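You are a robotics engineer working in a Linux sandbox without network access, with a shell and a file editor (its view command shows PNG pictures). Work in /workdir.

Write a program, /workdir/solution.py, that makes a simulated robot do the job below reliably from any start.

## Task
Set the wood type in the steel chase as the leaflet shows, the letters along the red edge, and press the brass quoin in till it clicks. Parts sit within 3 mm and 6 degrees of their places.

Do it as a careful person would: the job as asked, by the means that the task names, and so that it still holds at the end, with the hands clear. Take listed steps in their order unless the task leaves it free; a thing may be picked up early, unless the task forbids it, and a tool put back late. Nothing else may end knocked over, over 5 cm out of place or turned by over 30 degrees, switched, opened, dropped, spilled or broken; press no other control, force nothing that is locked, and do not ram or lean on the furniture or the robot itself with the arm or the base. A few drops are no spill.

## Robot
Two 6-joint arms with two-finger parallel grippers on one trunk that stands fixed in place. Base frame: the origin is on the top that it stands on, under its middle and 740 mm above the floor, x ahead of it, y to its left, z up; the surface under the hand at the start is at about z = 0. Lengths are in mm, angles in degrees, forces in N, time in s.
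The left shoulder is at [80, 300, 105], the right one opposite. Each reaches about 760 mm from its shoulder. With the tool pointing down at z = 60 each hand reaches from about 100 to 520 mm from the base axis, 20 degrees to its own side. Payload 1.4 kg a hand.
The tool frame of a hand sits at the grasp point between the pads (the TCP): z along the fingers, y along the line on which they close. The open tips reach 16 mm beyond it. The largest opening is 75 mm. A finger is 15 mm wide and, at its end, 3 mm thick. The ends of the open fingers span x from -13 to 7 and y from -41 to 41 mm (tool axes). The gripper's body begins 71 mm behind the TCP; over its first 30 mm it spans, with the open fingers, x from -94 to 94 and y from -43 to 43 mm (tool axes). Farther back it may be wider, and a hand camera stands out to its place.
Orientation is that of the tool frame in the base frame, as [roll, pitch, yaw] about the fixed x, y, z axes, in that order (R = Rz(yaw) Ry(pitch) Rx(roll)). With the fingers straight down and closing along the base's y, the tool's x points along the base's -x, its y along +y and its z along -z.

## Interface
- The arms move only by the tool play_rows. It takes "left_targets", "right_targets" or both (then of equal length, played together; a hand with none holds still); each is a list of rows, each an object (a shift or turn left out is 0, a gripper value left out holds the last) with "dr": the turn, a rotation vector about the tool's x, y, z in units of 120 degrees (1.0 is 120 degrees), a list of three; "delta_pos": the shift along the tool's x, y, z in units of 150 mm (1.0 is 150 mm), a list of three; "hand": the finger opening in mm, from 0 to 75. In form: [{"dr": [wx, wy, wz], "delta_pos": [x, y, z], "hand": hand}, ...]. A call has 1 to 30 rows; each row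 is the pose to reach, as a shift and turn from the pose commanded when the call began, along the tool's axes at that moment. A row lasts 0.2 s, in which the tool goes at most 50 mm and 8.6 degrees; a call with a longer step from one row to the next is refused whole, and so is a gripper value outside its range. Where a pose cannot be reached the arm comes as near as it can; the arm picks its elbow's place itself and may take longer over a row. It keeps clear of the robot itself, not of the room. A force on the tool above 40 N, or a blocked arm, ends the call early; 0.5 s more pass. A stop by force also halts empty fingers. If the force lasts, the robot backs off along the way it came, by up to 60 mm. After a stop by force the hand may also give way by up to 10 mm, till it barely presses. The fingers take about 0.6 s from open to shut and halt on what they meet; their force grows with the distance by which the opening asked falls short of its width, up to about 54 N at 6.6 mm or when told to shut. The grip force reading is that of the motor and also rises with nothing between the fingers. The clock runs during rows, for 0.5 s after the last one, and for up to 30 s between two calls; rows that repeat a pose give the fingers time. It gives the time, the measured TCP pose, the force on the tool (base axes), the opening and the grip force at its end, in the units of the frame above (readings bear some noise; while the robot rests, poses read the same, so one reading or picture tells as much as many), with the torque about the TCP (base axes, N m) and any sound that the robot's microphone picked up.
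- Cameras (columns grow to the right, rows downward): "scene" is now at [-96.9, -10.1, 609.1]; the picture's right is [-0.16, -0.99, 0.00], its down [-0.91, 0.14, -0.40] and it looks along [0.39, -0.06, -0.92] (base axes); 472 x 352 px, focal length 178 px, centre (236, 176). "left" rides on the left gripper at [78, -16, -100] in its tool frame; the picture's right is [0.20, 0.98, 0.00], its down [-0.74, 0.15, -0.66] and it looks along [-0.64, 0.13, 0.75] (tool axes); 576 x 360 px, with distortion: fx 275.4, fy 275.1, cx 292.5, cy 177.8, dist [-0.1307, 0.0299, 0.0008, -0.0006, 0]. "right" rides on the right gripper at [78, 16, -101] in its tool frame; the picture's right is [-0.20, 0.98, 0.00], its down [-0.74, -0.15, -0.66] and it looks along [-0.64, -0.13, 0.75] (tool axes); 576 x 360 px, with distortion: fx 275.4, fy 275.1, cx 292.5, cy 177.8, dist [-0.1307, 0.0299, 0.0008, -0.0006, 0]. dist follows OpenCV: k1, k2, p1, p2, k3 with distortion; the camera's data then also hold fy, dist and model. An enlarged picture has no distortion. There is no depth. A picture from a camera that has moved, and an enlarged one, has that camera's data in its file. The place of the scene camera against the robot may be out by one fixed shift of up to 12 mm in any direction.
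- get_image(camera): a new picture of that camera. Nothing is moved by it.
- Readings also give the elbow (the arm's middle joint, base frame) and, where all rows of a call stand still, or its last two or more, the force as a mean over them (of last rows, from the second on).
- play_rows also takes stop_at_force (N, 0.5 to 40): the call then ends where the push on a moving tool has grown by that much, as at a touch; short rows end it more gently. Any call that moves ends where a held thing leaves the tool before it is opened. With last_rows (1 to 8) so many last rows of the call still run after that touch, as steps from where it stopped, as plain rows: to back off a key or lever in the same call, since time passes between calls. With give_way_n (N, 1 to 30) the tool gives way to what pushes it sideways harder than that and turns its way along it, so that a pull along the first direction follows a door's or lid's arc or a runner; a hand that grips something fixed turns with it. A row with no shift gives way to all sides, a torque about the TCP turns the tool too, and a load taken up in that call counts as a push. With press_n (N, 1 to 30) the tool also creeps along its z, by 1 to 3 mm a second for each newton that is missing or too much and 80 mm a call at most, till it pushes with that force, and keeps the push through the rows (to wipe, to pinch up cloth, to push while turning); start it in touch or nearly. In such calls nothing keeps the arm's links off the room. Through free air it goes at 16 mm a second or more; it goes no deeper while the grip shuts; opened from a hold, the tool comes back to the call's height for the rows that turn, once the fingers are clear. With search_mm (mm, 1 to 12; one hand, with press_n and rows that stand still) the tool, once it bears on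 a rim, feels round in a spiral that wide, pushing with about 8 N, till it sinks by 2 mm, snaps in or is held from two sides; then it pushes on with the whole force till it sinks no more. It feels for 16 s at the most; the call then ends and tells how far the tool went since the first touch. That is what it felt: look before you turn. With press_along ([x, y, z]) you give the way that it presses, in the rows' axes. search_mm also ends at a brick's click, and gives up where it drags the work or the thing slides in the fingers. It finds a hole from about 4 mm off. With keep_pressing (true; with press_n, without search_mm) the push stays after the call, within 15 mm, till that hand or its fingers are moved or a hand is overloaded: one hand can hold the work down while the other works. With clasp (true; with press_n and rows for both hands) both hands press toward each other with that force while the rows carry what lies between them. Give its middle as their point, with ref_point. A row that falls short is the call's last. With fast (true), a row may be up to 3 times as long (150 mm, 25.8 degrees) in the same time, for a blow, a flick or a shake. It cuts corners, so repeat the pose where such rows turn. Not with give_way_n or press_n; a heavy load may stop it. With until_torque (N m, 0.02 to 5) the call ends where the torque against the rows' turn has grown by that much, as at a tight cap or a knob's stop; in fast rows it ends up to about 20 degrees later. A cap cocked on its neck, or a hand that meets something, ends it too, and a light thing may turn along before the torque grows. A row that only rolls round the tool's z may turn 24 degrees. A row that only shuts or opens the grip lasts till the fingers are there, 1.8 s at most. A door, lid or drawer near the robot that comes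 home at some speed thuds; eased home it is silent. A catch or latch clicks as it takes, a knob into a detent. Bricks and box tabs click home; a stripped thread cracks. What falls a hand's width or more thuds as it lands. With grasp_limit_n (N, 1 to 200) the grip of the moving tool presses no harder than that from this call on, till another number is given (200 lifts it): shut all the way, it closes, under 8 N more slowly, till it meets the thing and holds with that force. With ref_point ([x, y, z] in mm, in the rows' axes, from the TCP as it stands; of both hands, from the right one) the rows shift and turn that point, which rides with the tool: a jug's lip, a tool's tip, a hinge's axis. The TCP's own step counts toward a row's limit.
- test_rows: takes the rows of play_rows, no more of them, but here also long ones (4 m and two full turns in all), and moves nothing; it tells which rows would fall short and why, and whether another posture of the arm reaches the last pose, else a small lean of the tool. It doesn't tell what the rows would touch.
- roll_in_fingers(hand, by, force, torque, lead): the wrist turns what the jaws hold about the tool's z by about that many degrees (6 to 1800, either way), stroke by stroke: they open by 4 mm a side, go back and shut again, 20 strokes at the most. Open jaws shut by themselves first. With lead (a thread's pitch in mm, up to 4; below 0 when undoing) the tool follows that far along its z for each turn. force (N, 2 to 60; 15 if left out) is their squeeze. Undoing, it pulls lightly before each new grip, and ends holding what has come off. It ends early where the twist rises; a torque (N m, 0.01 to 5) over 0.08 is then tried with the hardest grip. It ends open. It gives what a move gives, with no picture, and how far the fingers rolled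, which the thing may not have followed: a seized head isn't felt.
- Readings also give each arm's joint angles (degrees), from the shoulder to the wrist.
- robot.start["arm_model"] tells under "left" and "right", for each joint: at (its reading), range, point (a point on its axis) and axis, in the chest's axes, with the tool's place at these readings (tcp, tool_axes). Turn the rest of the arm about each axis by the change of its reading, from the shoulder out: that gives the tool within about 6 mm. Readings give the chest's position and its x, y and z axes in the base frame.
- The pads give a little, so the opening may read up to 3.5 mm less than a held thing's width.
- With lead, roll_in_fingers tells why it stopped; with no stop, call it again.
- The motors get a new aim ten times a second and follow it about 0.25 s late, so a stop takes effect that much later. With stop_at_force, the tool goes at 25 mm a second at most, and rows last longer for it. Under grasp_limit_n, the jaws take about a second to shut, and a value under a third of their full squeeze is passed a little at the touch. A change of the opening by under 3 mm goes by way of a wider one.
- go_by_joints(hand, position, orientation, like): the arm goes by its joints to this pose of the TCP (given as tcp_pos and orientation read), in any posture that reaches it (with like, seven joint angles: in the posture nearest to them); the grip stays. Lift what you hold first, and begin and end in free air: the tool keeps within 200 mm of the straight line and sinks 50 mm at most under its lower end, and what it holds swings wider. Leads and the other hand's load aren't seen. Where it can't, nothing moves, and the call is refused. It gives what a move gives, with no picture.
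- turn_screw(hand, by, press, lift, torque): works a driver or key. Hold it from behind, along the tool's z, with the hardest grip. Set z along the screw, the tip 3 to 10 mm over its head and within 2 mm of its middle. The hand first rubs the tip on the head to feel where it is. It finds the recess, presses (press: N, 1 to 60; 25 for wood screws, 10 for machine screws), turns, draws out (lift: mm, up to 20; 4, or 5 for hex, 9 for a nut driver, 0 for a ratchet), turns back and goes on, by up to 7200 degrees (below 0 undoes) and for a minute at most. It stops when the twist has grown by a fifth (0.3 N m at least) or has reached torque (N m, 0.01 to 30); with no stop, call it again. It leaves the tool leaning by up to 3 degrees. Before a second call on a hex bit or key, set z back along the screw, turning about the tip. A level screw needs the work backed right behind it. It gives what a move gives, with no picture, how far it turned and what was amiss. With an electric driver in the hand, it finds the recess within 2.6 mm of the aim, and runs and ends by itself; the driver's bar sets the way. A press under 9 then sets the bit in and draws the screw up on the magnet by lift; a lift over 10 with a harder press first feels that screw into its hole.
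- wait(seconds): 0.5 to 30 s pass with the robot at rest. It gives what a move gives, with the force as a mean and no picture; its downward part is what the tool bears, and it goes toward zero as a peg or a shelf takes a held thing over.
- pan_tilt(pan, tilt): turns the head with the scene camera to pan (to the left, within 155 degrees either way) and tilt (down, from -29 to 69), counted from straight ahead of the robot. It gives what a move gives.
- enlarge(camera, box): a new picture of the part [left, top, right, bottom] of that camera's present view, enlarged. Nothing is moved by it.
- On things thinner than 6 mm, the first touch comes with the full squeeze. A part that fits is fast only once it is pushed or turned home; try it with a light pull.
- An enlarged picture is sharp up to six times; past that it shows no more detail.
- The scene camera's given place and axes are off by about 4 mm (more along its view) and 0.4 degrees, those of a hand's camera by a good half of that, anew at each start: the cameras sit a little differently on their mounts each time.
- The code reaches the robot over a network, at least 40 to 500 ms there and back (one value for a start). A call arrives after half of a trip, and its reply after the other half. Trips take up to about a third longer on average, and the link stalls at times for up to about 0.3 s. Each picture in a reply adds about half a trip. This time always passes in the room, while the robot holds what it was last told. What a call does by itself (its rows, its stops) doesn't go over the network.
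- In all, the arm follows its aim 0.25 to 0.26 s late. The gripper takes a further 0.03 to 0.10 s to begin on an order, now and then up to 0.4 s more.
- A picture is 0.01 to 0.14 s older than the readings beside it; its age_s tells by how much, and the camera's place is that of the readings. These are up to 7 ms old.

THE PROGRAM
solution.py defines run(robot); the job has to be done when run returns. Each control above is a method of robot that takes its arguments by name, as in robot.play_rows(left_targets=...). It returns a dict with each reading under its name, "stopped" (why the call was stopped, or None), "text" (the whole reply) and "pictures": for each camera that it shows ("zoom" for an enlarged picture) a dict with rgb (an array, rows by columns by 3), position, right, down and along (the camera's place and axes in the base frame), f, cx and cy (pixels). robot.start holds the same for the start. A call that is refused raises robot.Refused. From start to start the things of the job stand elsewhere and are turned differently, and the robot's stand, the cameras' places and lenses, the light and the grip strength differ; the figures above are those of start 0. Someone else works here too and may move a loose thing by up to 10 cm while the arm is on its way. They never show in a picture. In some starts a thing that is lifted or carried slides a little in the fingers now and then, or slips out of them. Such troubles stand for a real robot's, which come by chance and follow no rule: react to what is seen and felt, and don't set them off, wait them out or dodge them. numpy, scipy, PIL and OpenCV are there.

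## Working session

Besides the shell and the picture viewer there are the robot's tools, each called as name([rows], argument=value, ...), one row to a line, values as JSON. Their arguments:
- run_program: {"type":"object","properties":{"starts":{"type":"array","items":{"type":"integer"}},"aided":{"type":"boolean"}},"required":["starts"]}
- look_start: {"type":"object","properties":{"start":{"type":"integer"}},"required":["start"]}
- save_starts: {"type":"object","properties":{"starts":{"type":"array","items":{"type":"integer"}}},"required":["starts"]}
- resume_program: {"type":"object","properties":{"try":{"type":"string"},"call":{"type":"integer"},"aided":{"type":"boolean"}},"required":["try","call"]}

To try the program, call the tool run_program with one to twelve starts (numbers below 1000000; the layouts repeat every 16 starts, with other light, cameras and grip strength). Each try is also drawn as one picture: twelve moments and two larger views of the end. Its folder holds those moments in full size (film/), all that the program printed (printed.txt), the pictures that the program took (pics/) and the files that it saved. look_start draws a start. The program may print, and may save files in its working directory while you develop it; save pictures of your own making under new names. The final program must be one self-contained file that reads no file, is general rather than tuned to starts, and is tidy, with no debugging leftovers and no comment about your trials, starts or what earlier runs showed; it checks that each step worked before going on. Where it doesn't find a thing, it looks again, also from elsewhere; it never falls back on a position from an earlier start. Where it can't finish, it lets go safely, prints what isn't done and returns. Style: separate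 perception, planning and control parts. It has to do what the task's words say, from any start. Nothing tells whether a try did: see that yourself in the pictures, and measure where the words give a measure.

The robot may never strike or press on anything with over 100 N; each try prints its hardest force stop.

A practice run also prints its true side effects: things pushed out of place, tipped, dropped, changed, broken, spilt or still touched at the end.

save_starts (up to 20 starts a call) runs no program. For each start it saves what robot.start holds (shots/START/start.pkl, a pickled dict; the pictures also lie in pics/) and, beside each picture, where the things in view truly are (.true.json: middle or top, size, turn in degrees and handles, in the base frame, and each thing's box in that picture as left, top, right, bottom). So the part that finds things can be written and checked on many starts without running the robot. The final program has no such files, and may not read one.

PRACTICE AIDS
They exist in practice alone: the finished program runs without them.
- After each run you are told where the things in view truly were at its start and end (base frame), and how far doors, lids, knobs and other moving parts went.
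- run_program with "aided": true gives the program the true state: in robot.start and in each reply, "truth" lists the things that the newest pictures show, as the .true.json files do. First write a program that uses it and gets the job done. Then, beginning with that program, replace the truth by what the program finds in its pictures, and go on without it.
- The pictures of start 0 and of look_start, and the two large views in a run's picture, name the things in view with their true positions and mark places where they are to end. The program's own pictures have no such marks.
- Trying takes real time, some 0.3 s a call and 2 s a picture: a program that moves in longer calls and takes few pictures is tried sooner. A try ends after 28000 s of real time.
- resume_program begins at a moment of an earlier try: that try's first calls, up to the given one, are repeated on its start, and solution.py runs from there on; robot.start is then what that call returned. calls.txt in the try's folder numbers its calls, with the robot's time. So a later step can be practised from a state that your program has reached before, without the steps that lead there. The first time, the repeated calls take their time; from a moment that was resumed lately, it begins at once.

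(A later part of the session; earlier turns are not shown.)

```bash
cd /workdir && cat src/p1_things.py src/p3_things.py
```

```text
# ======================================================================================
# The things of the job
# ======================================================================================
# A thing's own frame has its origin under its middle. As it lies in the finished forme,
# x points to the robot's right, y to the red edge and z up.

GRID = 10.0                         # pitch of the lines on the mat
MAT_SIZE, MAT_TOP = np.array([300.0, 800.0]), 6.0
TABLE = (-20, -750), (500, 750)     # the area in which things are looked for
LEAFLET_GAP, LEAFLET_SLOPE = 18, 2.8    # the leaflet stands behind the mat and leans back
STAND = [cylinder(62, 48), cylinder(46, 120), cylinder(31, 700),    # the scene camera's pole
         box_corners([20, 195, 0], [100, 405, 4]), box_corners([20, -405, 0], [100, -195, 4])]     # the arms' plates
OPENING = np.array([121.0, 89.0])   # the inside of the chase
WALL, FLOOR = 12.0, 3.0             # heights of its bars and of its floor
RELIEF = 3.0                        # how far a glyph stands out of its block

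# Outlines of the glyphs as seen on the blocks, in tenths of a mm
GLYPHS = {
    "O": "83,0 79,38 68,70 50,96 27,112 0,118 -27,112 -50,96 -68,70 -79,38 -83,0 -79,-38 -68,-70 -50,-96 "
         "-27,-112 0,-118 27,-112 50,-96 68,-70 79,-38 / 45,0 43,25 37,44 28,59 16,68 0,71 -16,68 -28,59 "
         "-37,44 -43,25 -45,0 -43,-25 -37,-44 -28,-59 -16,-68 0,-71 16,-68 28,-59 37,-44 43,-25",
    "bat": "-156,-21 -156,-27 -132,-13 -122,-15 -113,-22 -102,-54 -80,-36 -63,-40 -58,-45 -46,-74 -31,-64 "
           "-17,-82 -5,-89 5,-89 12,-86 29,-66 33,-66 46,-74 58,-45 75,-36 80,-36 102,-54 112,-24 127,-13 "
           "156,-26 138,54 95,85 89,81 60,43 37,27 34,30 35,49 30,85 9,56 -9,56 -29,86 -35,48 -34,30 -36,28 "
           "-55,39 -89,83 -95,85 -138,54",
    "S": "-8,-120 -22,-117 -39,-110 -48,-102 -57,-91 -65,-76 -68,-66 -70,-52 -68,-31 -60,-12 -47,3 -29,14 7,31 "
         "18,39 23,49 22,61 12,74 1,75 -6,72 -12,67 -16,55 -19,51 -64,51 -62,76 -57,87 -42,105 -19,117 -5,120 "
         "11,120 22,118 36,112 48,104 61,89 67,75 70,58 69,32 65,20 58,9 49,-1 34,-10 -4,-27 -18,-38 -22,-48 "
         "-21,-61 -12,-72 3,-74 11,-72 17,-66 21,-58 25,-48 70,-48 70,-59 66,-74 55,-94 44,-106 34,-112 17,-118 "
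         "7,-120",
    "Y": "94,118 44,117 4,27 0,23 -10,38 -45,116 -95,115 -25,-37 -23,-112 -21,-117 24,-116 24,-45 26,-36 "
         "96,115",
    "pumpkin": "-93,50 -107,43 -119,29 -130,2 -133,-25 -131,-45 -118,-78 -104,-92 -87,-97 -85,-94 -96,-66 -101,-31 "
               "-97,14 -85,45 -86,50 / 86,51 85,46 97,18 102,-20 99,-62 86,-95 92,-98 107,-91 124,-69 132,-43 "
               "133,-11 126,17 115,36 104,46 / -53,63 -68,54 -84,33 -93,1 -95,-24 -91,-59 -80,-88 -60,-106 -43,-110 "
               "-31,-105 -29,-100 -41,-54 -42,-6 -38,24 -28,56 -37,62 / 45,64 37,62 29,56 37,28 42,-6 41,-61 31,-105"
               " 42,-110 52,-110 63,-105 73,-95 85,-72 92,-41 93,-7 85,27 74,48 62,59 / -3,69 -20,54 -29,33 -34,8 "
               "-36,-35 -31,-72 -23,-95 -10,-111 -5,-114 4,-114 16,-104 22,-93 33,-55 36,-27 33,15 26,40 14,61 5,68 "
               "/ -7,114 -14,88 -14,78 14,78 15,87 10,112 7,115",
    "word": "-174,-54 -180,-66 -191,-68 -194,-65 -179,-53 / 58,-51 58,-60 52,-67 46,-69 39,-65 42,-60 / -192,-22 "
            "-181,-36 -181,-40 -190,-50 -197,-52 -199,-50 -199,-37 -196,-25 / 39,-21 44,-23 53,-38 46,-48 36,-52 "
            "34,-50 34,-35 / -147,-7 -142,-5 -135,-9 -127,-17 -118,-33 -123,-34 -136,-25 -145,-16 / 66,36 65,26 "
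            "71,20 82,19 87,23 87,30 81,37 69,38 / -52,40 -47,36 -44,25 -50,31 / -243,-38 -229,-57 -216,-63 "
            "-204,-76 -194,-80 -173,-78 -159,-63 -143,-74 -128,-79 -107,-77 -93,-63 -73,-74 -59,-73 -53,-69 "
            "-50,-63 -50,-51 -55,-34 -55,-26 -52,-23 -46,-24 -39,-32 -20,-72 -14,-77 -9,-77 -5,-73 2,-57 16,-63 "
            "27,-75 40,-80 60,-77 73,-63 91,-73 103,-75 115,-70 122,-56 133,-57 142,-53 146,-48 149,-48 171,-73 "
            "179,-77 190,-77 196,-71 201,-60 216,-73 227,-76 239,-68 243,-55 236,-22 225,-7 217,-8 215,-11 "
            "226,-47 225,-59 219,-61 211,-53 195,-27 190,-12 181,-8 176,-15 181,-41 181,-60 177,-62 158,-39 "
            "150,-22 148,-8 143,-1 135,0 130,-6 135,-26 135,-41 131,-47 125,-47 117,-38 112,-23 101,-5 94,1 88,2 "
            "83,-2 83,-6 103,-48 103,-59 98,-63 92,-63 80,-54 69,-36 55,-25 41,-3 39,8 34,13 27,11 26,-6 17,-31 "
            "15,-49 11,-51 5,-47 -4,-33 -17,8 -38,52 -53,73 -63,79 -69,76 -72,68 -66,39 -47,5 -27,-15 -23,-28 "
            "-25,-30 -34,-18 -49,-6 -61,-5 -68,-8 -74,-16 -76,-27 -67,-57 -70,-63 -77,-62 -92,-47 -102,-26 "
            "-119,-6 -133,3 -144,6 -153,5 -160,0 -160,-19 -145,-37 -130,-45 -116,-48 -112,-52 -113,-62 -119,-67 "
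            "-133,-67 -147,-59 -158,-48 -163,-37 -171,-32 -187,-13 -193,5 -200,13 -206,10 -206,-4 -216,-35 "
            "-217,-51 -223,-52 -238,-36",
    "K": "-84,116 -10,1 -88,-116 -33,-116 28,-28 36,-22 39,-42 41,-116 86,-117 88,-115 87,116 50,117 41,115 "
         "39,35 36,21 15,46 -33,116",
    "P": "-17,69 -8,73 18,73 26,70 28,16 25,13 -4,11 -13,13 -22,20 -28,34 -28,51 -25,60 / -34,112 -47,105 "
         "-59,94 -73,65 -75,33 -73,19 -66,2 -50,-17 -33,-27 -15,-32 24,-34 28,-38 31,-116 71,-117 74,-115 "
         "75,-76 74,115 72,117 -10,117",
}


@dataclass
class Edges:
    """Points along the edges of a thing."""
    points: np.ndarray
    tangents: np.ndarray    # on a glyph, the ink lies to their left
    faces: np.ndarray       # normals of the two faces that meet there
    inked: np.ndarray       # whether they belong to the glyph

    @staticmethod
    def of_line(start, end, faces, inked, spacing):
        count = max(round(norm(end - start) / spacing), 1)
        points = start + np.outer((np.arange(count) + 0.5) / count, end - start)
        return Edges(points, np.tile(unit(end - start), (count, 1)), np.tile(faces, (count, 1, 1)),
                     np.full(count, inked))

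    @staticmethod
    def of_bar(width, section, spacing):
        """A bar along x, whose cross-section has these corners (y, z), counter-clockwise."""
        corners = np.c_[np.zeros(len(section)), section]
        nexts, half = np.roll(corners, -1, 0), EX * width / 2
        faces = unit(np.cross(nexts - corners, EX))
        lines = []
        for start, end, face, before in zip(corners, nexts, faces, np.roll(faces, 1, 0)):
            lines.append(Edges.of_line(start - half, start + half, [face, before], False, spacing))
            lines += [Edges.of_line(start + way * half, end + way * half, [face, way * EX], False, spacing) for way in (1, -1)]
        return Edges.joined(lines)

    @staticmethod
    def of_box(width, depth, height, spacing):
        return Edges.of_bar(width, np.array([[-0.5, 0], [0.5, 0], [0.5, 1], [-0.5, 1]]) * [depth, height], spacing)

    @staticmethod
    def joined(pieces):
        return Edges(*(np.concatenate(column) for column in zip(*(vars(piece).values() for piece in pieces))))

    def only(self, chosen):
        return Edges(*(column[chosen] for column in vars(self).values()))

    def at(self, pose):
        return Edges(apply(pose, self.points), self.tangents @ pose[:3, :3].T, self.faces @ pose[:3, :3].T, self.inked)

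    def facing(self, eye):
        """How squarely each of the two faces is turned to the eye."""
        return (self.faces * unit(eye - self.points)[:, None]).sum(2)


class Kind:
    """A kind of thing: a box, which may bear a glyph."""

    def __init__(self, name, width, depth, height, reversible=False):
        self.name, self.width, self.depth, self.body = name, width, depth, height
        self.reversible = reversible        # the same after half a turn
        self.outlines = [np.array([pair.split(",") for pair in outline.split()], float) / 10
                         for outline in GLYPHS[name].split("/")] if name in GLYPHS else []
        self.is_block = bool(self.outlines)
        self.height = height + RELIEF * self.is_block
        self.low = np.array([-width / 2, -depth / 2, 0])
        self.high = np.array([width / 2, depth / 2, self.height])
        self.middle = EZ * height / 2
        self.solids = [(self.low, np.r_[self.high[:2], height])]

    def ink(self, points):
        """Which points of the face (x, y) lie on the glyph."""
        within = [[cv2.pointPolygonTest(outline.astype(np.float32), (x, y), False) > 0 for x, y in points.tolist()]
                  for outline in self.outlines]
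        return np.sum(within, 0) % 2 == 1

    @cached_property
    def edges(self):
        pieces = [Edges.of_box(self.width, self.depth, self.body, 2.5)]
        for outline in self.outlines:
            corners = np.c_[outline, np.full(len(outline), self.height)]
            line = Edges.joined([Edges.of_line(start, end, [EZ, EZ], True, 1.8)
                                 for start, end in zip(corners, np.roll(corners, -1, 0))])
            if self.ink((line.points + 0.15 * np.cross(EZ, line.tangents))[:, :2]).mean() < 0.5:
                line.tangents = -line.tangents
            pieces.append(line)
        return Edges.joined(pieces)

    @cached_property
    def bulk(self):
        """Points all through it, which show in its colour."""
        return raster(*map(np.linspace, self.low + 1.2, self.solids[0][1] - 1.2, (12, 4, 4)))

    @cached_property
    def face(self):
        """A raster of points over the glyph's plane, and how much of each is ink."""
        x, y = np.meshgrid(*(np.arange(-half + 0.5, half, 0.25) for half in self.high[:2]))
        ink = self.ink(np.c_[x.ravel(), y.ravel()]).reshape(x.shape).astype(np.float32)
        points = np.dstack([x, y, np.full(x.shape, self.height)])
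        return points[::2, ::2], cv2.GaussianBlur(ink, (0, 0), 1.2)[::2, ::2]


class Chase(Kind):
    """The steel frame; only the rims of its top face are sharp enough to go by."""

    def __init__(self, width, depth):
        super().__init__("chase", width, depth, WALL)
        (left, near, _), (right, far, _), (x, y) = self.low, self.high, OPENING / 2
        self.solids = [(np.array([a, b, 0]), np.array([c, d, WALL])) for a, b, c, d in (
            (left, near, -x, far), (x, near, right, far), (left, near, right, -y), (left, y, right, far))]
        self.solids.append((self.low, np.array([right, far, FLOOR])))

    @cached_property
    def edges(self):
        height = WALL - 1.2     # below their bevels
        rims = Edges.joined([Edges.of_box(*sides, height, 4) for sides in ((self.width, self.depth), OPENING + 0.8)])
        return rims.only(rims.points[:, 2] > height - 0.1)

    @cached_property
    def bulk(self):
        """Only the tops of its bars; its other faces mirror the mat."""
        points = Edges.of_box(*(self.high[:2] + OPENING / 2), WALL, 6).points
        return points[points[:, 2] > WALL - 0.1]


class Quoin(Kind):
    """A bar with a dark slit along its top, and a foot that tapers."""

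    TAPER, FOOT = 5.5, 7.0

    @cached_property
    def edges(self):
        half = [(self.FOOT / 2, 0), (self.depth / 2, self.TAPER), (self.depth / 2, self.height)]
        return Edges.of_bar(self.width, half + [(-y, z) for y, z in half[::-1]], 2.5)

    @cached_property
    def bulk(self):
        return raster(*map(np.linspace, self.low + [1.2, 1.2, self.TAPER], self.high - 1.2, (12, 4, 4)))


CHASE = Chase(147, 115)
Y, K, P, S = (Kind(name, width, 28, 20) for name, width in (("Y", 23), ("K", 21.5), ("P", 18.5), ("S", 17)))
O = Kind("O", 20, 28, 20, reversible=True)
BAT, WORD, PUMPKIN = (Kind(name, width, 30, 20) for name, width in (("bat", 36), ("word", 53), ("pumpkin", 31)))
STRIP = Kind("strip", 120, 8, 18, reversible=True)
QUOIN = Quoin("quoin", 120, 14, 20, reversible=True)

# The leaflet's forme, row by row from the red edge and from left to right
FORME = [[Y, K, O, O, P, S], [STRIP], [BAT, WORD, PUMPKIN], [STRIP], [QUOIN]]
PARTS = list(itertools.chain(*FORME))


@dataclass
class Slot:
    """A place in the forme; its pose is in the chase's frame."""
    kind: Kind
    row: int
    pose: np.ndarray
    ends_row: bool

    def offset(self, part, chase):
        """The step from the slot to a part, in the chase's axes."""
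        pose = inverse(chase.pose) @ part.pose
        return step_between(self.pose, pose @ HALF_TURN if self.kind.reversible and pose[0, 0] < 0 else pose)

    def lag(self, part, chase):
        """How far a part has yet to be pushed toward the red edge; None unless it stands ready for that."""
        x, y, z, *lean, yaw = self.offset(part, chase)
        level = z < 12 and norm(lean) < 9 if self.kind is QUOIN else z < 2.5 and norm(lean) < 4.5
        if level and -2.5 < x < (2.5 if self.ends_row else 6) and -16 < y < 3 and abs(yaw) < 9:
            return self.kind.width / 2 * math.radians(max(abs(yaw) - 0.7, 0)) - y
        return None

    def holds(self, part, chase):
        """Whether a part is down on the floor, and so near that the rows behind it press it home."""
        lag = self.lag(part, chase)
        return lag is not None and lag < 5 and self.offset(part, chase)[2] < 2.5

    def overhang(self, part, chase):
        """How far a strip that stands in its row lies to the right, where one end rides on a bar; else 0."""
        x, y, z, roll, slope, yaw = self.offset(part, chase)
        in_row = self.kind is STRIP and -16 < y < 3 and 2.5 < z < 8 and max(abs(roll), abs(yaw)) < 9
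        return -math.copysign(max(abs(x), 1), slope) if in_row and abs(slope) > 2.5 else 0


def forme_slots():
    slots, far = [], OPENING[1] / 2
    for index, row in enumerate(FORME):
        left = -OPENING[0] / 2
        for count, kind in enumerate(row, 1):
            slots.append(Slot(kind, index, pose_of([left + kind.width / 2, far - kind.depth / 2, FLOOR]), count == len(row)))
            left += kind.width
        far -= row[0].depth
    return slots


SLOTS = forme_slots()

# The hand, in tool axes. A finger's cross-sections: z, how far back it reaches along x, its thickness
TIP = 16.0
FINGER = [(TIP, -5.5, 3.3), (-6, -27, 7.3), (-46, -62, 24), (-72, -62, 24)]
FINGER_FRONT = 6.8
APEX = np.array([5.5, 1.75, 15.3])      # the point of a closed finger, as its camera sees it
HAND_BODY = box_corners([-94, -52, -110], [12, 52, -68])


def hand_hulls(opening):
    """Convex pieces that make up the hand."""
    sections = [box_corners([back, opening / 2, z], [FINGER_FRONT, opening / 2 + thick, z]) for z, back, thick in FINGER]
    pieces = [np.vstack(sections[:2]), np.vstack(sections[1:])]
    return [piece * [1, side, 1] for piece in pieces for side in (1, -1)] + [HAND_BODY]
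# ======================================================================================
# Perception: finding things and measuring their poses
# ======================================================================================

LEVEL = 20      # the height at which top views show things where they are
SIDES = [turn(90 * axis) for axis in (0 * EX, EX, -EX, 2 * EX, EY, -EY)]    # that a part may rest on
< truncated lines 272-507 >
...mm, once shift, stretch and blur are allowed for."""
    edges = edges_in(view, part.kind, part.pose)
    edges = edges.only(edges.inked)
    found, weights, pixels, normals = find_edges(view, edges, 0.45 * view.scale(part.middle))
    slope = np.stack([((view.project(edges.points + 0.1 * axis) - pixels) * normals).sum(1) * 10
                      for axis in part.pose[:3, :2].T], 1)
    x, y, _ = apply(inverse(part.pose), edges.points).T[..., None]
    causes, trusted = np.c_[slope, slope * x, slope * y, np.ones(len(slope))], weights
    for _ in range(4):
        misses = found - causes @ np.linalg.lstsq(causes * trusted[:, None], found * trusted, rcond=None)[0]
        trusted = weights / (1 + misses ** 2)
    return np.average(np.minimum(np.abs(misses) / norm(slope, axis=1), 0.35), weights=weights ** 2 + 1e-6)


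def right_way_round(view, part):
    """The part as it is or half turned, whichever its glyph bears out; an S is nearly the same both ways."""
    ways = [fit(view, part.kind, pose, [2, 2, 0.1, 0.1, 0.1, 0.5], 1.2) for pose in (part.pose, part.pose @ HALF_TURN)]
    plain, turned = (glyph_misfit(view, way) for way in ways)
    trace('   S misfit', round(plain, 3), round(turned, 3))
    return replace(part, pose=part.pose @ HALF_TURN) if turned < 0.85 * plain else part


def glyph_match(view, kind, pose, others=()):
    """Correlation of the glyph with the picture, and the share of the face that it rests on."""
    points, ink = kind.face
    eye = apply(inverse(pose), view.eye)
    if unit(eye - EZ * kind.height)[2] < 0.2:
        return 0.0, 0.0
    behind = points + (points - eye) * RELIEF / (eye[2] - kind.height)
    world = apply(pose, points)
    pixels = view.project(world)
    used = ((np.abs(behind[..., :2]) < kind.high[:2] - 0.5).all(2) | (ink > 0.5)) & view.shows(pixels)
    used &= unhidden(view, world.reshape(-1, 3), others).reshape(used.shape)
    if used.mean() < 0.3:
        return 0.0, 0.0
    ink = cv2.GaussianBlur(ink, (0, 0), 1.6 / view.scale(pose[:3, 3]))[used]
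    warmth = sample(view.tones[..., 0], pixels)[used]
    ink, warmth = ink - ink.mean(), warmth - warmth.mean()
    return -np.mean(ink * warmth) / (ink.std() + 1e-3) / math.hypot(warmth.std(), 0.035), used.mean()


def relief_match(view, kind, pose, others):
    """How plainly a glyph that is seen edge on or from behind stands out of its block against the mat, up to 1."""
    points, ink = kind.face
    points, eye = points[ink > 0.6][::5] - EZ, apply(inverse(pose), view.eye)
    (low, high), = kind.solids
    points = apply(pose, points[~is_behind(eye, points + 60 * unit(points - eye), low - 0.6, high + 0.6)])
    if len(points) < 6:
        return 0.7
    pixels = view.project(points)[None]
    shown = view.shows(pixels[0]) & unhidden(view, points, others)
    return 1 - is_blue(sample(view.tones, pixels)[0][shown]).mean() if shown.sum() > 5 else 0.7


def slit_match(view, pose, others):
    """How plainly the quoin's slit shows, up to 1; it passes where its top is out of sight."""
    x, y = np.meshgrid(np.arange(-48, 49, 4), np.arange(-4.5, 4.6, 0.5))
    points = apply(pose, np.dstack([x, y, np.full(x.shape, QUOIN.height)]))
    pixels = view.project(points)
    shown = view.shows(pixels).all(0) & unhidden(view, points[9], others)
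    if unit(view.eye - points[9, 12]) @ pose[:3, 2] < 0.35 or shown.sum() < 5:
        return 0.9
    warmth = np.median(sample(view.tones[..., 0], pixels)[:, shown], 1)
    return np.clip((min(warmth[:5].max(), warmth[-5:].max()) - warmth[5:-5].min()) / 0.1, 0, 1)


def body_match(view, kind, pose, others, inked):
    """The share of a thing's outline that is filled with its colour, or with ink if that should show."""
    points = apply(pose, kind.bulk)
    pixels = view.project(points)[None]
    shown = view.shows(pixels[0]) & unhidden(view, points, others)
    warmth, _, purple = sample(view.tones, pixels)[0][shown].T
    if kind is STRIP:
        fitting = (purple + 0.06 * warmth > 0) & (warmth > 0.1) & (purple < 0.25)
    elif kind is QUOIN:
        on_top = points[shown, 2] > points[:, 2].max() - 2
        fitting = (purple + 0.2 * warmth < 0.02) & (warmth > np.where(on_top, 0.25, -0.2))
    else:
        fitting = (warmth > (-0.2 if inked else 0.25)) & ((purple > -0.26) & (purple < 0.25) | (kind is CHASE))
        if kind.is_block and np.sum(warmth > 0.3) < 0.12 * len(warmth):
            return 0.0
    return min(fitting.mean() / 0.9, 1) if shown.mean() > 0.2 else 0.0


def match(view, kind, pose, others=()):
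    """How well a pose explains the picture: near 1 for the right one, under 0.5 for most others."""
    edges = edges_in(view, kind, pose, others)
    edges = edges.only(~edges.inked & view.shows(view.project(edges.points)))
    if len(edges.points) < 15:
        return 0.0
    tolerance = max(1.0, 0.5 * view.scale(pose[:3, 3]))
    found, weights, _, _ = find_edges(view, edges, 1.5 * tolerance)
    score = np.average(weights * np.exp(-(found / tolerance) ** 2 / 2), weights=np.where(edges.facing(view.eye).min(1) > 0, 0.4, 1))
    if kind is QUOIN:
        score *= 0.6 + 0.4 * slit_match(view, pose, others)
    if kind.is_block:
        glyph, share = glyph_match(view, kind, pose, others)
        score = 0.3 * score + 0.7 * glyph if share else (0.6 + 0.26 * relief_match(view, kind, pose, others)) * score
    inked = kind is CHASE or (view.eye - apply(pose, EZ * kind.height)) @ pose[:3, 2] > 0
    return score * body_match(view, kind, pose, others, inked) ** 2


class Finder:
    """Tries out poses of things about a spot of a top view."""

    STEP = 2        # pixels between the places tried
    BORDER = 110

    def __init__(self, top, ground):
        self.top, self.ground = top, ground

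    @cached_property
    def responses(self):
        """How strong the edges of each direction are about each place: any edges, then those of ink."""
        top = self.top
        off_mat = cv2.dilate((~top.blue).astype(np.uint8), np.ones((3, 3))) * top.clear
        across, down = (cv2.Sobel(top.tones, cv2.CV_32F, dx, 1 - dx, scale=1 / 8) * off_mat[..., None] for dx in (1, 0))
        xx, yy, xy = (across ** 2).sum(2), (down ** 2).sum(2), (across * down).sum(2)
        plain = self._responses(np.sqrt(xx + yy), np.arctan2(2 * xy, xx - yy) / 2, 8, 0.025)
        inked = self._responses(np.hypot(across[..., 0], down[..., 0]), np.arctan2(down[..., 0], across[..., 0]), 16, 0.04)
        return np.pad(np.array(plain + inked), [(0, 0)] + [(self.BORDER, self.BORDER)] * 2)

    def _responses(self, strength, angle, count, half):
        strength, bins = (strength ** 2 / (strength ** 2 + half ** 2)).astype(np.float32), np.round(angle * 8 / np.pi) % count
        near = [cv2.dilate(strength * (bins == k), np.ones((3, 3)))[::self.STEP, ::self.STEP] for k in range(count)]
        wide = [np.maximum(near[k], 0.75 * np.maximum(near[k - 1], near[(k + 1) % count])) for k in range(count)]
        return [cv2.GaussianBlur(each, (0, 0), 0.6) - 0.25 * np.mean(near, 0) for each in wide]

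    def slide(self, kind, pose, reach):
        """The best merit of a pose shifted sideways by up to reach, and that pose."""
        edges = edges_in(self.top, kind, pose)
        edges = edges.only(slice(None, None, len(edges.points) // 110 + 1))
        pixels, normals = edge_pixels(self.top, edges)
        bins = np.round(np.arctan2(normals[:, 1], normals[:, 0]) * 8 / np.pi).astype(int)
        mm = self.STEP / self.top.scale(EZ * LEVEL)
        half = round(reach / mm)
        windows = np.lib.stride_tricks.sliding_window_view(self.responses, (2 * half + 1,) * 2, (1, 2))
        columns, rows = np.clip(np.round(pixels / self.STEP).astype(int) + self.BORDER - half, 0, np.array(windows.shape[2:0:-1]) - 1).T
        merits = windows[np.where(edges.inked, 8 + bins % 16, bins % 8), rows, columns].mean(0)
        place = np.array(np.unravel_index(merits.argmax(), merits.shape))
        return merits.max(), shifted(pose, np.r_[(half - place) * mm, 0])

    def stances(self, kind, spot, fallen):
        """The ways in which a thing may rest near a spot: flat, or leaning on an edge."""
        sides = SIDES[1:6 if kind.is_block else 4 if kind is QUOIN else 2] if fallen else SIDES[:1]
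        leans = [np.eye(3)]
        for outward in self.ground.slopes_near(spot, max(kind.width, kind.depth) / 2 + 14):
            leans += [turn(np.cross(EZ, outward) * angle) for angle in ((12, 21, 30) if kind.is_block else (5,))]
        step = 4 if not kind.is_block else 9 if kind is WORD else 12
        for side, lean, yaw in itertools.product(sides, leans, range(0, 180 if kind.reversible else 360, step)):
            rotation = lean @ turn(EZ * yaw) @ side
            yield pose_of(np.r_[spot[:2], 0] - rotation @ kind.middle, rotation)

    def guesses(self, kind, spot, fallen, count):
        """The most promising poses of a thing that covers this spot."""
        tried, heights = [], self.ground.height(spot + [[0, 0, 0], *(BALL[::3] * 12)])
        heights = [heights[0], heights.min()]
        for pose in self.stances(kind, spot, fallen):
            lowest = (pose[2, :3] * np.array([kind.low, kind.high])).min(0).sum() + pose[2, 3]
            flat = np.abs(pose[2, :3]).max() > 0.999
            pose[2, 3] += heights[0 if flat else 1] - lowest
            tried.append(self.slide(kind, pose, max(16, kind.width * 0.45)))
        return [pose for _, pose in sorted(tried, key=lambda each: -each[0])[:count]]


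def odd_spots(top, scene):
    """Which pixels of a top view may show a part: they stand out from the mat, the table or the chase."""
    places = top.on_level(np.dstack(np.meshgrid(*map(np.arange, top.size))), MAT_TOP)
    inset, (warmth, _, purple) = scene.mat.inset(places), np.moveaxis(top.tones, 2, 0)
    grey = np.uint8((np.abs(warmth) < 0.24) & (inset < -3) | ~top.clear)
    _, patches, sizes, _ = cv2.connectedComponentsWithStats(cv2.morphologyEx(grey, cv2.MORPH_OPEN, np.ones((5, 5))))
    robot = cv2.dilate(np.uint8((patches > 0) & (sizes[patches, cv2.CC_STAT_AREA] > 2000)), np.ones((11, 11))) > 0
    table = (inset < -4) & ~robot & (warmth > 0.25)
    warm_near = cv2.blur(np.float32((warmth > 0.3) & (purple < 0.25) & (inset > 1.5)), (31, 31)) > 0.08
    odd = (inset > 1.5) & ~top.blue & warm_near & (purple < 0.25)
    if table.sum() > 500:
        departure = norm((top.tones - np.median(top.tones[table], 0)) / [0.22, 0.2, 0.07], axis=2)
        sharp = norm(cv2.morphologyEx(top.tones, cv2.MORPH_GRADIENT, np.ones((3, 3))), axis=2) > 0.1
        near_sharp = cv2.dilate(np.uint8(sharp & (inset < -4) & ~robot), np.ones((13, 13))) > 0
        odd |= (inset < -2.5) & (departure > 1) & near_sharp & ~robot & (places[..., 0] < scene.leaflet_foot - 6)
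    if scene.chase:
        odd &= ~scene.chase.covers(places, 8) | (warmth > 0.3)
    return cv2.morphologyEx(np.uint8(odd & top.clear), cv2.MORPH_OPEN, np.ones((3, 3)))


def identify(finder, view, spot, scene, hunch=None):
    """The thing that best explains what lies at a spot; hunch is what was taken to lie there."""
    missing = scene.missing

    def merit(thing):
        return thing.score - 0.1 * (thing.tilt > 135) - 0.03 * (thing.tilt > 45) - 0.06 * (thing.kind not in missing)

    def fits(kinds, fallen):
        return [fit_resting(view, kind, pose, finder.ground, scene.things)
                for kind in kinds for pose in finder.guesses(kind, spot, fallen, 2 + fallen)]

    found = fits(scene.unset_kinds, False)
    if hunch:
        found.append(fit_resting(view, hunch.kind, hunch.pose, finder.ground, scene.things))
    if scene.due and scene.chase.covers(spot, 0):
        home = scene.chase.pose @ scene.due.pose
        found += [fit_in_chase(view, Thing(scene.due.kind, home @ pose_of(-gap * EY)), home, scene.things) for gap in (0, 8)]
    best = max(found, key=merit)
    if best.score < 0.62 or not best.kind.is_block:
        found += fits([kind for kind in scene.unset_kinds if kind is best.kind or kind in missing and best.score < 0.62], True)
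    return max(found, key=merit)


def find_parts(finder, view, scene):
    """Adds the parts in a top view that aren't known yet; they are measured in the view it was made of."""
    top = finder.top
    odd, scale = odd_spots(top, scene), top.scale(EZ * LEVEL)

    def strike_out(points, margin):
        hull = cv2.convexHull(np.clip(top.project(points), -9000, 9000).astype(np.int32))
        cv2.fillConvexPoly(odd, hull, 0)
        cv2.polylines(odd, [hull], True, 0, round(2 * margin * scale))

    for part in scene.loose + scene.placed:
        strike_out(part.corners, 5)
    for _ in range(30):
        mass = cv2.GaussianBlur(odd.astype(np.float32), (0, 0), 6 * scale)
        if mass.max() < 0.17 or not scene.unset_kinds:
            break
        spot = top.on_level(np.unravel_index(mass.argmax(), mass.shape)[::-1], LEVEL)
        best = identify(finder, view, spot, scene)
        trace('seed', spot.round(), round(mass.max(), 2), best.kind.name, round(best.score, 2), best.middle.round(), round(best.tilt))
        if scene.admits(best):
            scene.loose.append(best)
            strike_out(best.corners, 5)
        strike_out(spot + 8 * BALL, 3)


def is_in_plain_view(view, part):
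    shown = view.shows(view.project(part.corners)) & (part.corners @ view.pose[:3, 2] > view.eye @ view.pose[:3, 2])
    return shown.all() and view.scale(part.middle) > 0.9 and unit(view.eye - part.middle)[2] > 0.55


def is_gone(view, part, others):
    """Whether the view plainly shows that a part isn't where it was."""
    return (is_in_plain_view(view, part)
            and fit(view, part.kind, part.pose, [2, 2, 1, 2, 2, 3], 2.5, others).score < min(0.3, 0.6 * part.score))


def fit_chase(view, pose, others=()):
    """Fits the chase. Its rims run side by side, so a poor fit is tried again from poses round about."""
    def fitted(x, y):
        return fit(view, CHASE, pose @ pose_of([x, y, 0]), [5, 5, 0.01, 0.01, 0.01, 5], 2, others)

    seen = fitted(0, 0)
    if seen.score < 0.66:
        other = best_of(fitted(x, y) for x, y in ((-8, 0), (-4, 0), (4, 0), (8, 0), (0, -4), (0, 4)))
        seen = other if other.score > seen.score + 0.05 else seen
    return seen


def find_chase(top):
    """The chase, found by its red edge."""
    red = np.uint8((top.tones[..., 2] > 0.3) & top.clear)
    found = []
    for outline in cv2.findContours(red, cv2.RETR_EXTERNAL, cv2.CHAIN_APPROX_NONE)[0]:
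        middle, sides, angle = cv2.minAreaRect(top.on_level(outline[:, 0], MAT_TOP + WALL)[:, :2].astype(np.float32))
        if max(sides) > 100:
            for yaw in angle + 90 * (sides[1] > sides[0]) + np.array([0, 180]):
                pose = pose_of([*middle, MAT_TOP], turn(EZ * yaw)) @ pose_of(-EY * (OPENING[1] / 2 + 5.5))
                found.append(fit_chase(top, fit(top, CHASE, pose, [20, 20, 0.01, 0.01, 0.01, 20], 3).pose))
    return max((chase for chase in found if chase.score > 0.45), key=lambda chase: chase.score, default=None)
```

```bash
cd /workdir && sed -n 1,245p src/p3_things.py
```

```text
# ======================================================================================
# Perception: finding things and measuring their poses
# ======================================================================================

LEVEL = 20      # the height at which top views show things where they are
SIDES = [turn(90 * axis) for axis in (0 * EX, EX, -EX, 2 * EX, EY, -EY)]    # that a part may rest on


@dataclass(eq=False)
class Thing:
    """A thing where it was last seen."""
    kind: Kind
    pose: np.ndarray
    score: float = 0.0      # how well it matched its picture, up to 1
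    range: float = 0.0      # and from how far that was taken

    @property
    def middle(self):
        return apply(self.pose, self.kind.middle)

    @property
    def corners(self):
        return apply(self.pose, box_corners(self.kind.low, self.kind.high))

    @property
    def tilt(self):
        return math.degrees(math.acos(np.clip(self.pose[2, 2], -1, 1)))

    @property
    def is_on_end(self):
        return not self.kind.is_block and abs(self.pose[2, 0]) > 0.7

    @property
    def is_sure(self):
        return self.score > (0.72 if self.kind.is_block else 0.6)

    def covers(self, points, margin):
        """Which points lie over its footprint, widened by a margin."""
        return (np.abs(apply(inverse(self.pose), points)[..., :2]) < self.kind.high[:2] + margin).all(-1)

    def distance(self, points):
        """How far points lie outside it; below 0 inside."""
        local = apply(inverse(self.pose), points)
        beyond = np.array([np.maximum(low - local, local - high) for low, high in self.kind.solids])
        return (norm(np.maximum(beyond, 0), axis=-1) + np.minimum(beyond.max(-1), 0)).min(0)


@dataclass
class Ground:
    """What parts rest on: the table, the mat, and level things on it."""
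    mat: Mat
    supports: list = field(default_factory=list)

    def height(self, points):
        heights = np.where(self.mat.inset(points) > 0, MAT_TOP, 0.0)
        if self.supports and self.supports[0].distance(points).min() < 40:
            for thing in self.supports:
                local = apply(inverse(thing.pose), points)[..., :2]
                for low, high in thing.kind.solids:
                    over = ((local > low[:2] + 1) & (local < high[:2] - 1)).all(-1)
                    heights = np.maximum(heights, over * (thing.pose[2, 3] + high[2] + RELIEF * thing.kind.is_block))
        return heights

    def slopes_near(self, spot, reach):
        """The directions in which a part near this spot may lean."""
        if self.supports and self.supports[0].distance(spot * [1, 1, 0] + MAT_TOP * EZ) < reach - 8:
            return [sign * axis for sign in (1, -1) for axis in self.supports[0].pose[:3, :2].T]
        return self.mat.borders_near(spot, reach)

    def underside(self, kind, pose):
        """The outline of the face that a thing lies on, and which of its points are corners."""
        axis = np.abs(pose[2, :3]).argmax()
        corners = box_corners(kind.low, kind.high - EZ * RELIEF * (kind.is_block and axis != 2))
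        face = corners[corners[:, axis] == corners[(corners @ pose[2, :3]).argmin(), axis]][[0, 1, 3, 2]]
        shares = np.arange(0, 1, 1 / 160)[:, None, None]
        outline = (face + shares * (np.roll(face, -1, 0) - face)).transpose(1, 0, 2).reshape(-1, 3)
        return apply(pose, outline), np.arange(len(outline)) % 160 == 0

    def rested(self, kind, pose):
        """The pose raised or lowered till the thing touches the ground."""
        outline, _ = self.underside(kind, pose)
        return shifted(pose, EZ * (self.height(outline) - outline[:, 2]).max())

    def settled(self, kind, pose):
        """The pose tipped till the thing's middle can sink no lower, and whether its ground is uneven."""
        for _ in range(3):
            outline, corner = self.underside(kind, pose)
            heights, middle = self.height(outline), apply(pose, kind.middle)
            if np.ptp(heights) == 0:
                up = pose[:3, np.abs(pose[2, :3]).argmax()]
                rotation = turn_onto(up * np.sign(up[2]), EZ) @ pose[:3, :3]
                return self.rested(kind, pose_of(middle - rotation @ kind.middle, rotation)), False
            used = corner | (heights != np.roll(heights, 1)) | (heights != np.roll(heights, -1))
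            levers = np.c_[np.ones(used.sum()), (outline[used] - middle)[:, :2]]
            rise, along_x, along_y = linprog([1, 0, 0], -levers, (outline[:, 2] - heights)[used],
                                             bounds=[(None, None), (-0.3, 0.3), (-0.3, 0.3)]).x
            rotation = turn(np.degrees([along_y, -along_x, 0])) @ pose[:3, :3]
            pose = pose_of(middle + rise * EZ - rotation @ kind.middle, rotation)
            if math.hypot(along_x, along_y) < 0.02:
                break
        return pose, True


def is_behind(eye, points, low, high):
    """Which points lie behind a box as seen from the eye."""
    ways = points - eye
    shares = (np.array([low, high])[:, None] - eye) / np.where(ways == 0, 1e-9, ways)
    return shares.min(0).max(-1) < np.minimum(shares.max(0).min(-1), 1 - 0.7 / norm(ways, axis=-1))


def unhidden(view, points, others):
    """Which points none of these things hides."""
    seen = np.ones(len(points), bool)
    for other in others:
        if norm(other.middle - points.mean(0)) < other.kind.width / 2 + np.ptp(points, axis=0).max() / 2 + 45:
            for low, high in other.kind.solids:
                seen &= ~is_behind(apply(inverse(other.pose), view.eye), apply(inverse(other.pose), points), low, high)
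    return seen


def edges_in(view, kind, pose, others=()):
    """The edges of a thing that face the eye and that no other thing hides."""
    edges = kind.edges.at(pose)
    turned_to = edges.facing(view.eye).max(1) > np.where(edges.inked, 0.25, 0.04)
    return edges.only(turned_to & unhidden(view, edges.points, others))


def edge_pixels(view, edges):
    """Where edges lie in the picture, and their normals; on a glyph these point out of the ink."""
    pixels = view.project(edges.points)
    along = unit(view.project(edges.points + 0.1 * edges.tangents) - pixels)
    return pixels, along[:, ::-1] * [-1, 1]


def find_edges(view, edges, reach):
    """For each edge point: how many pixels along its normal the picture's edge lies, and its strength."""
    pixels, normals = edge_pixels(view, edges)
    count = math.ceil(4 * reach) + 4
    offsets = np.arange(-count, count + 1) / 2
    track = pixels[:, None] + offsets[:, None] * normals[:, None]
    tones = sample(view.tones, track)
    steps = tones[:, 2:] - tones[:, :-2]
    strength = np.where(edges.inked[:, None], np.maximum(steps[..., 0], 0), norm(steps, axis=2))
    inner = strength[:, 2:-2]
    peaks = (inner >= strength[:, 1:-3]) & (inner >= strength[:, 3:-1])
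    merit = peaks * inner / (inner + 0.08) * np.exp(-(offsets[3:-3] / reach) ** 2 / 2)
    rows, best = np.arange(len(pixels))[:, None], merit.argmax(1)[:, None]
    colours = sample(view.colours, track)[rows, best + np.arange(7)]
    change = colours[:, -1] - colours[:, 0]
    shares = ((colours - colours[:, :1]) * change[:, None]).sum(2) / ((change ** 2).sum(1, keepdims=True) + 1e-3)
    found = offsets[best[:, 0] + 3] + np.clip((0.5 - shares).sum(1) / 2, -1, 1)
    strength = (peaks * inner)[rows, best][:, 0] * view.shows(pixels + found[:, None] * normals)
    return found, strength / (strength + 0.03), pixels, normals


def fit(view, kind, pose, doubts, reach=2.5, others=(), ground=None):
    """Fits a pose to the picture. It is held to the given one within doubts (mm, degrees, or their
    information matrix), or to one of rest where a ground is given. reach is the search in mm."""
    expected, scale = pose, view.scale(pose[:3, 3])
    for width in np.maximum(reach * scale * np.array([1, 0.8, 0.6, 0.45, 0.3, 0.2, 0.15]), 1):
        edges = edges_in(view, kind, pose, others)
        if len(edges.points) < 10:
            break
        found, weights, pixels, normals = find_edges(view, edges, width)
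        gradient = np.stack([((view.project(edges.points + 0.1 * axis) - pixels) * normals).sum(1) * 10
                             for axis in np.eye(3)], 1)
        slope = np.c_[gradient, np.radians(np.cross(edges.points - pose[:3, 3], gradient))]
        if ground:
            expected, uneven = ground.settled(kind, pose)
            lean = 0.6 if kind.is_block else 0.25
            doubts = [3, 3, 0.3, lean, lean, 5] if uneven else [3, 3, 0.05, 0.1, 0.1, 5]
        prior, step = doubts if np.ndim(doubts) == 2 else spread(doubts), np.zeros(6)
        for _ in range(3):
            weighted = slope.T * weights / (1 + ((found - slope @ step) / (0.7 * width)) ** 2) ** 2
            step = np.linalg.solve(weighted @ slope + prior, weighted @ found + prior @ step_between(pose, expected))
        pose = nudged(pose, step)
    return Thing(kind, pose, match(view, kind, pose, others), norm(pose[:3, 3] - view.eye))


def fit_resting(view, kind, pose, ground, others=(), reach=2.5):
    """Fits a thing that lies still."""
    return fit(view, kind, ground.settled(kind, pose)[0], None, reach, others, ground)


def best_of(things):
    return max(things, key=lambda thing: thing.score)


def fit_in_chase(view, part, home, others):
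    """Fits a part that was left on the chase's floor near the pose home, or a block that rides on something there."""
    kind, (x, y, _) = part.kind, apply(inverse(home), part.pose[:3, 3])
    doubts = spread([3, 3, 0.1, 0.2, 0.2, 4] if kind.is_block else [0.1, 3, 0.1, 0.2, 0.2, 4], home)
    starts = raster((x, 0, 3) if kind.is_block else [0], (y, y - 2.5, y + 2.5), (0, 2.5, 6) if kind is QUOIN else [0])
    flat = best_of(fit(view, kind, home @ pose_of(start), doubts, 1.5, others) for start in starts)
    if not kind.is_block or flat.score > 0.85:
        return flat
    raised = best_of(fit(view, kind, start, [3, 3, 4, 6, 6, 4], 2.5, others)
                     for start in (flat.pose, part.pose, shifted(flat.pose, 5 * EZ)))
    trace('   flat/raised', round(flat.score, 2), round(raised.score, 2), step_between(flat.pose, raised.pose).round(1))
    return raised if raised.score > flat.score + 0.08 else flat


def fit_from_the_side(view, kind, home, others):
    """Fits a long part that was pushed home: it stands level, or else one end rides on a bar, it is stuck
    high, or it has tipped over. Seen along its length, these look much alike."""
    lift = WALL - FLOOR
    stances = [pose_of([4 * side, 0, lift / 2], turn(-EY * side * math.degrees(lift / kind.width))) for side in (-1, 1)]
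    stances.append(pose_of(7 * EZ) if kind is QUOIN else pose_of([0, kind.depth / 2, kind.depth / 2], turn(EX * 90)))

    def fitted(stance, play):
        start = Thing(kind, home @ stance)
        seen = fit(view, kind, start.pose, spread([play, 1, 0.1, 0.1, 0.1, 1], home), 1.5, others)
        return seen if np.abs((seen.corners - start.corners) @ home[:3, 1]).max() < 3.5 else start

    level, amiss = fitted(np.eye(4), 0.1), best_of(fitted(stance, 3) for stance in stances)
    trace('   level/amiss', round(level.score, 2), step_between(np.eye(4), inverse(home) @ level.pose).round(1), round(amiss.score, 2), step_between(np.eye(4), inverse(home) @ amiss.pose).round(1))
    return amiss if amiss.score > max(level.score + 0.12, 0.45) else level


def fit_held(view, kind, tool, expected):
    """Fits a part in the fingers. A picture says little of depth, and next to nothing for a long part,
    so the part is taken to be as expected unless it has plainly slid or swung."""
    doubts = spread([4, 0.5, 4, 1, 8, 1], tool)
    seen = fit(view, kind, expected, doubts if kind.is_block else spread([1, 0.5, 0.02, 1, 0.02, 1], tool), 2)
    if not seen.is_sure:
        pinch = tool @ pose_of(EZ * (TIP - 4))
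        starts = [shifted(nudged(pinch, np.r_[0, 0, 0, swing * tool[:3, 1]]) @ inverse(pinch) @ expected, -sink * EZ)
                  for swing in (0, -10, 10, -22, 22, -38, 38) for sink in (0, 4, 8)]
        starts += [shifted(expected, tool[:3, :3] @ [x, 0, z]) for x in (-7, -3.5, 3.5, 7) for z in (0, 4) if kind.is_block]
        swung = best_of(fit(view, kind, start, doubts, 2) for start in starts)
        trace('   swung', round(seen.score, 2), round(swung.score, 2))
        if swung.score > seen.score + (0 if kind.is_block else 0.2):
            seen = swung
    slide = seen.middle - apply(expected, kind.middle)
    across = slide @ unit(np.cross(seen.middle - view.eye, tool[:3, 1]))
    swing = step_between(expected, seen.pose)[3:] @ tool[:3, 1]
    trace('fit_held', round(seen.score, 2), (slide @ tool[:3, :3]).round(1), 'across', round(across, 1), 'swing', round(swing, 1))
    return seen if seen.score > 0.4 and (abs(across) > 1.8 or abs(swing) > 3.5) else Thing(kind, expected, seen.score)


def glyph_misfit(view, part):
    """How far the picture's edges lie off the glyph's, in mm, once shift, stretch and blur are allowed for."""
    edges = edges_in(view, part.kind, part.pose)
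    edges = edges.only(edges.inked)
    found, weights, pixels, normals = find_edges(view, edges, 0.45 * view.scale(part.middle))
```

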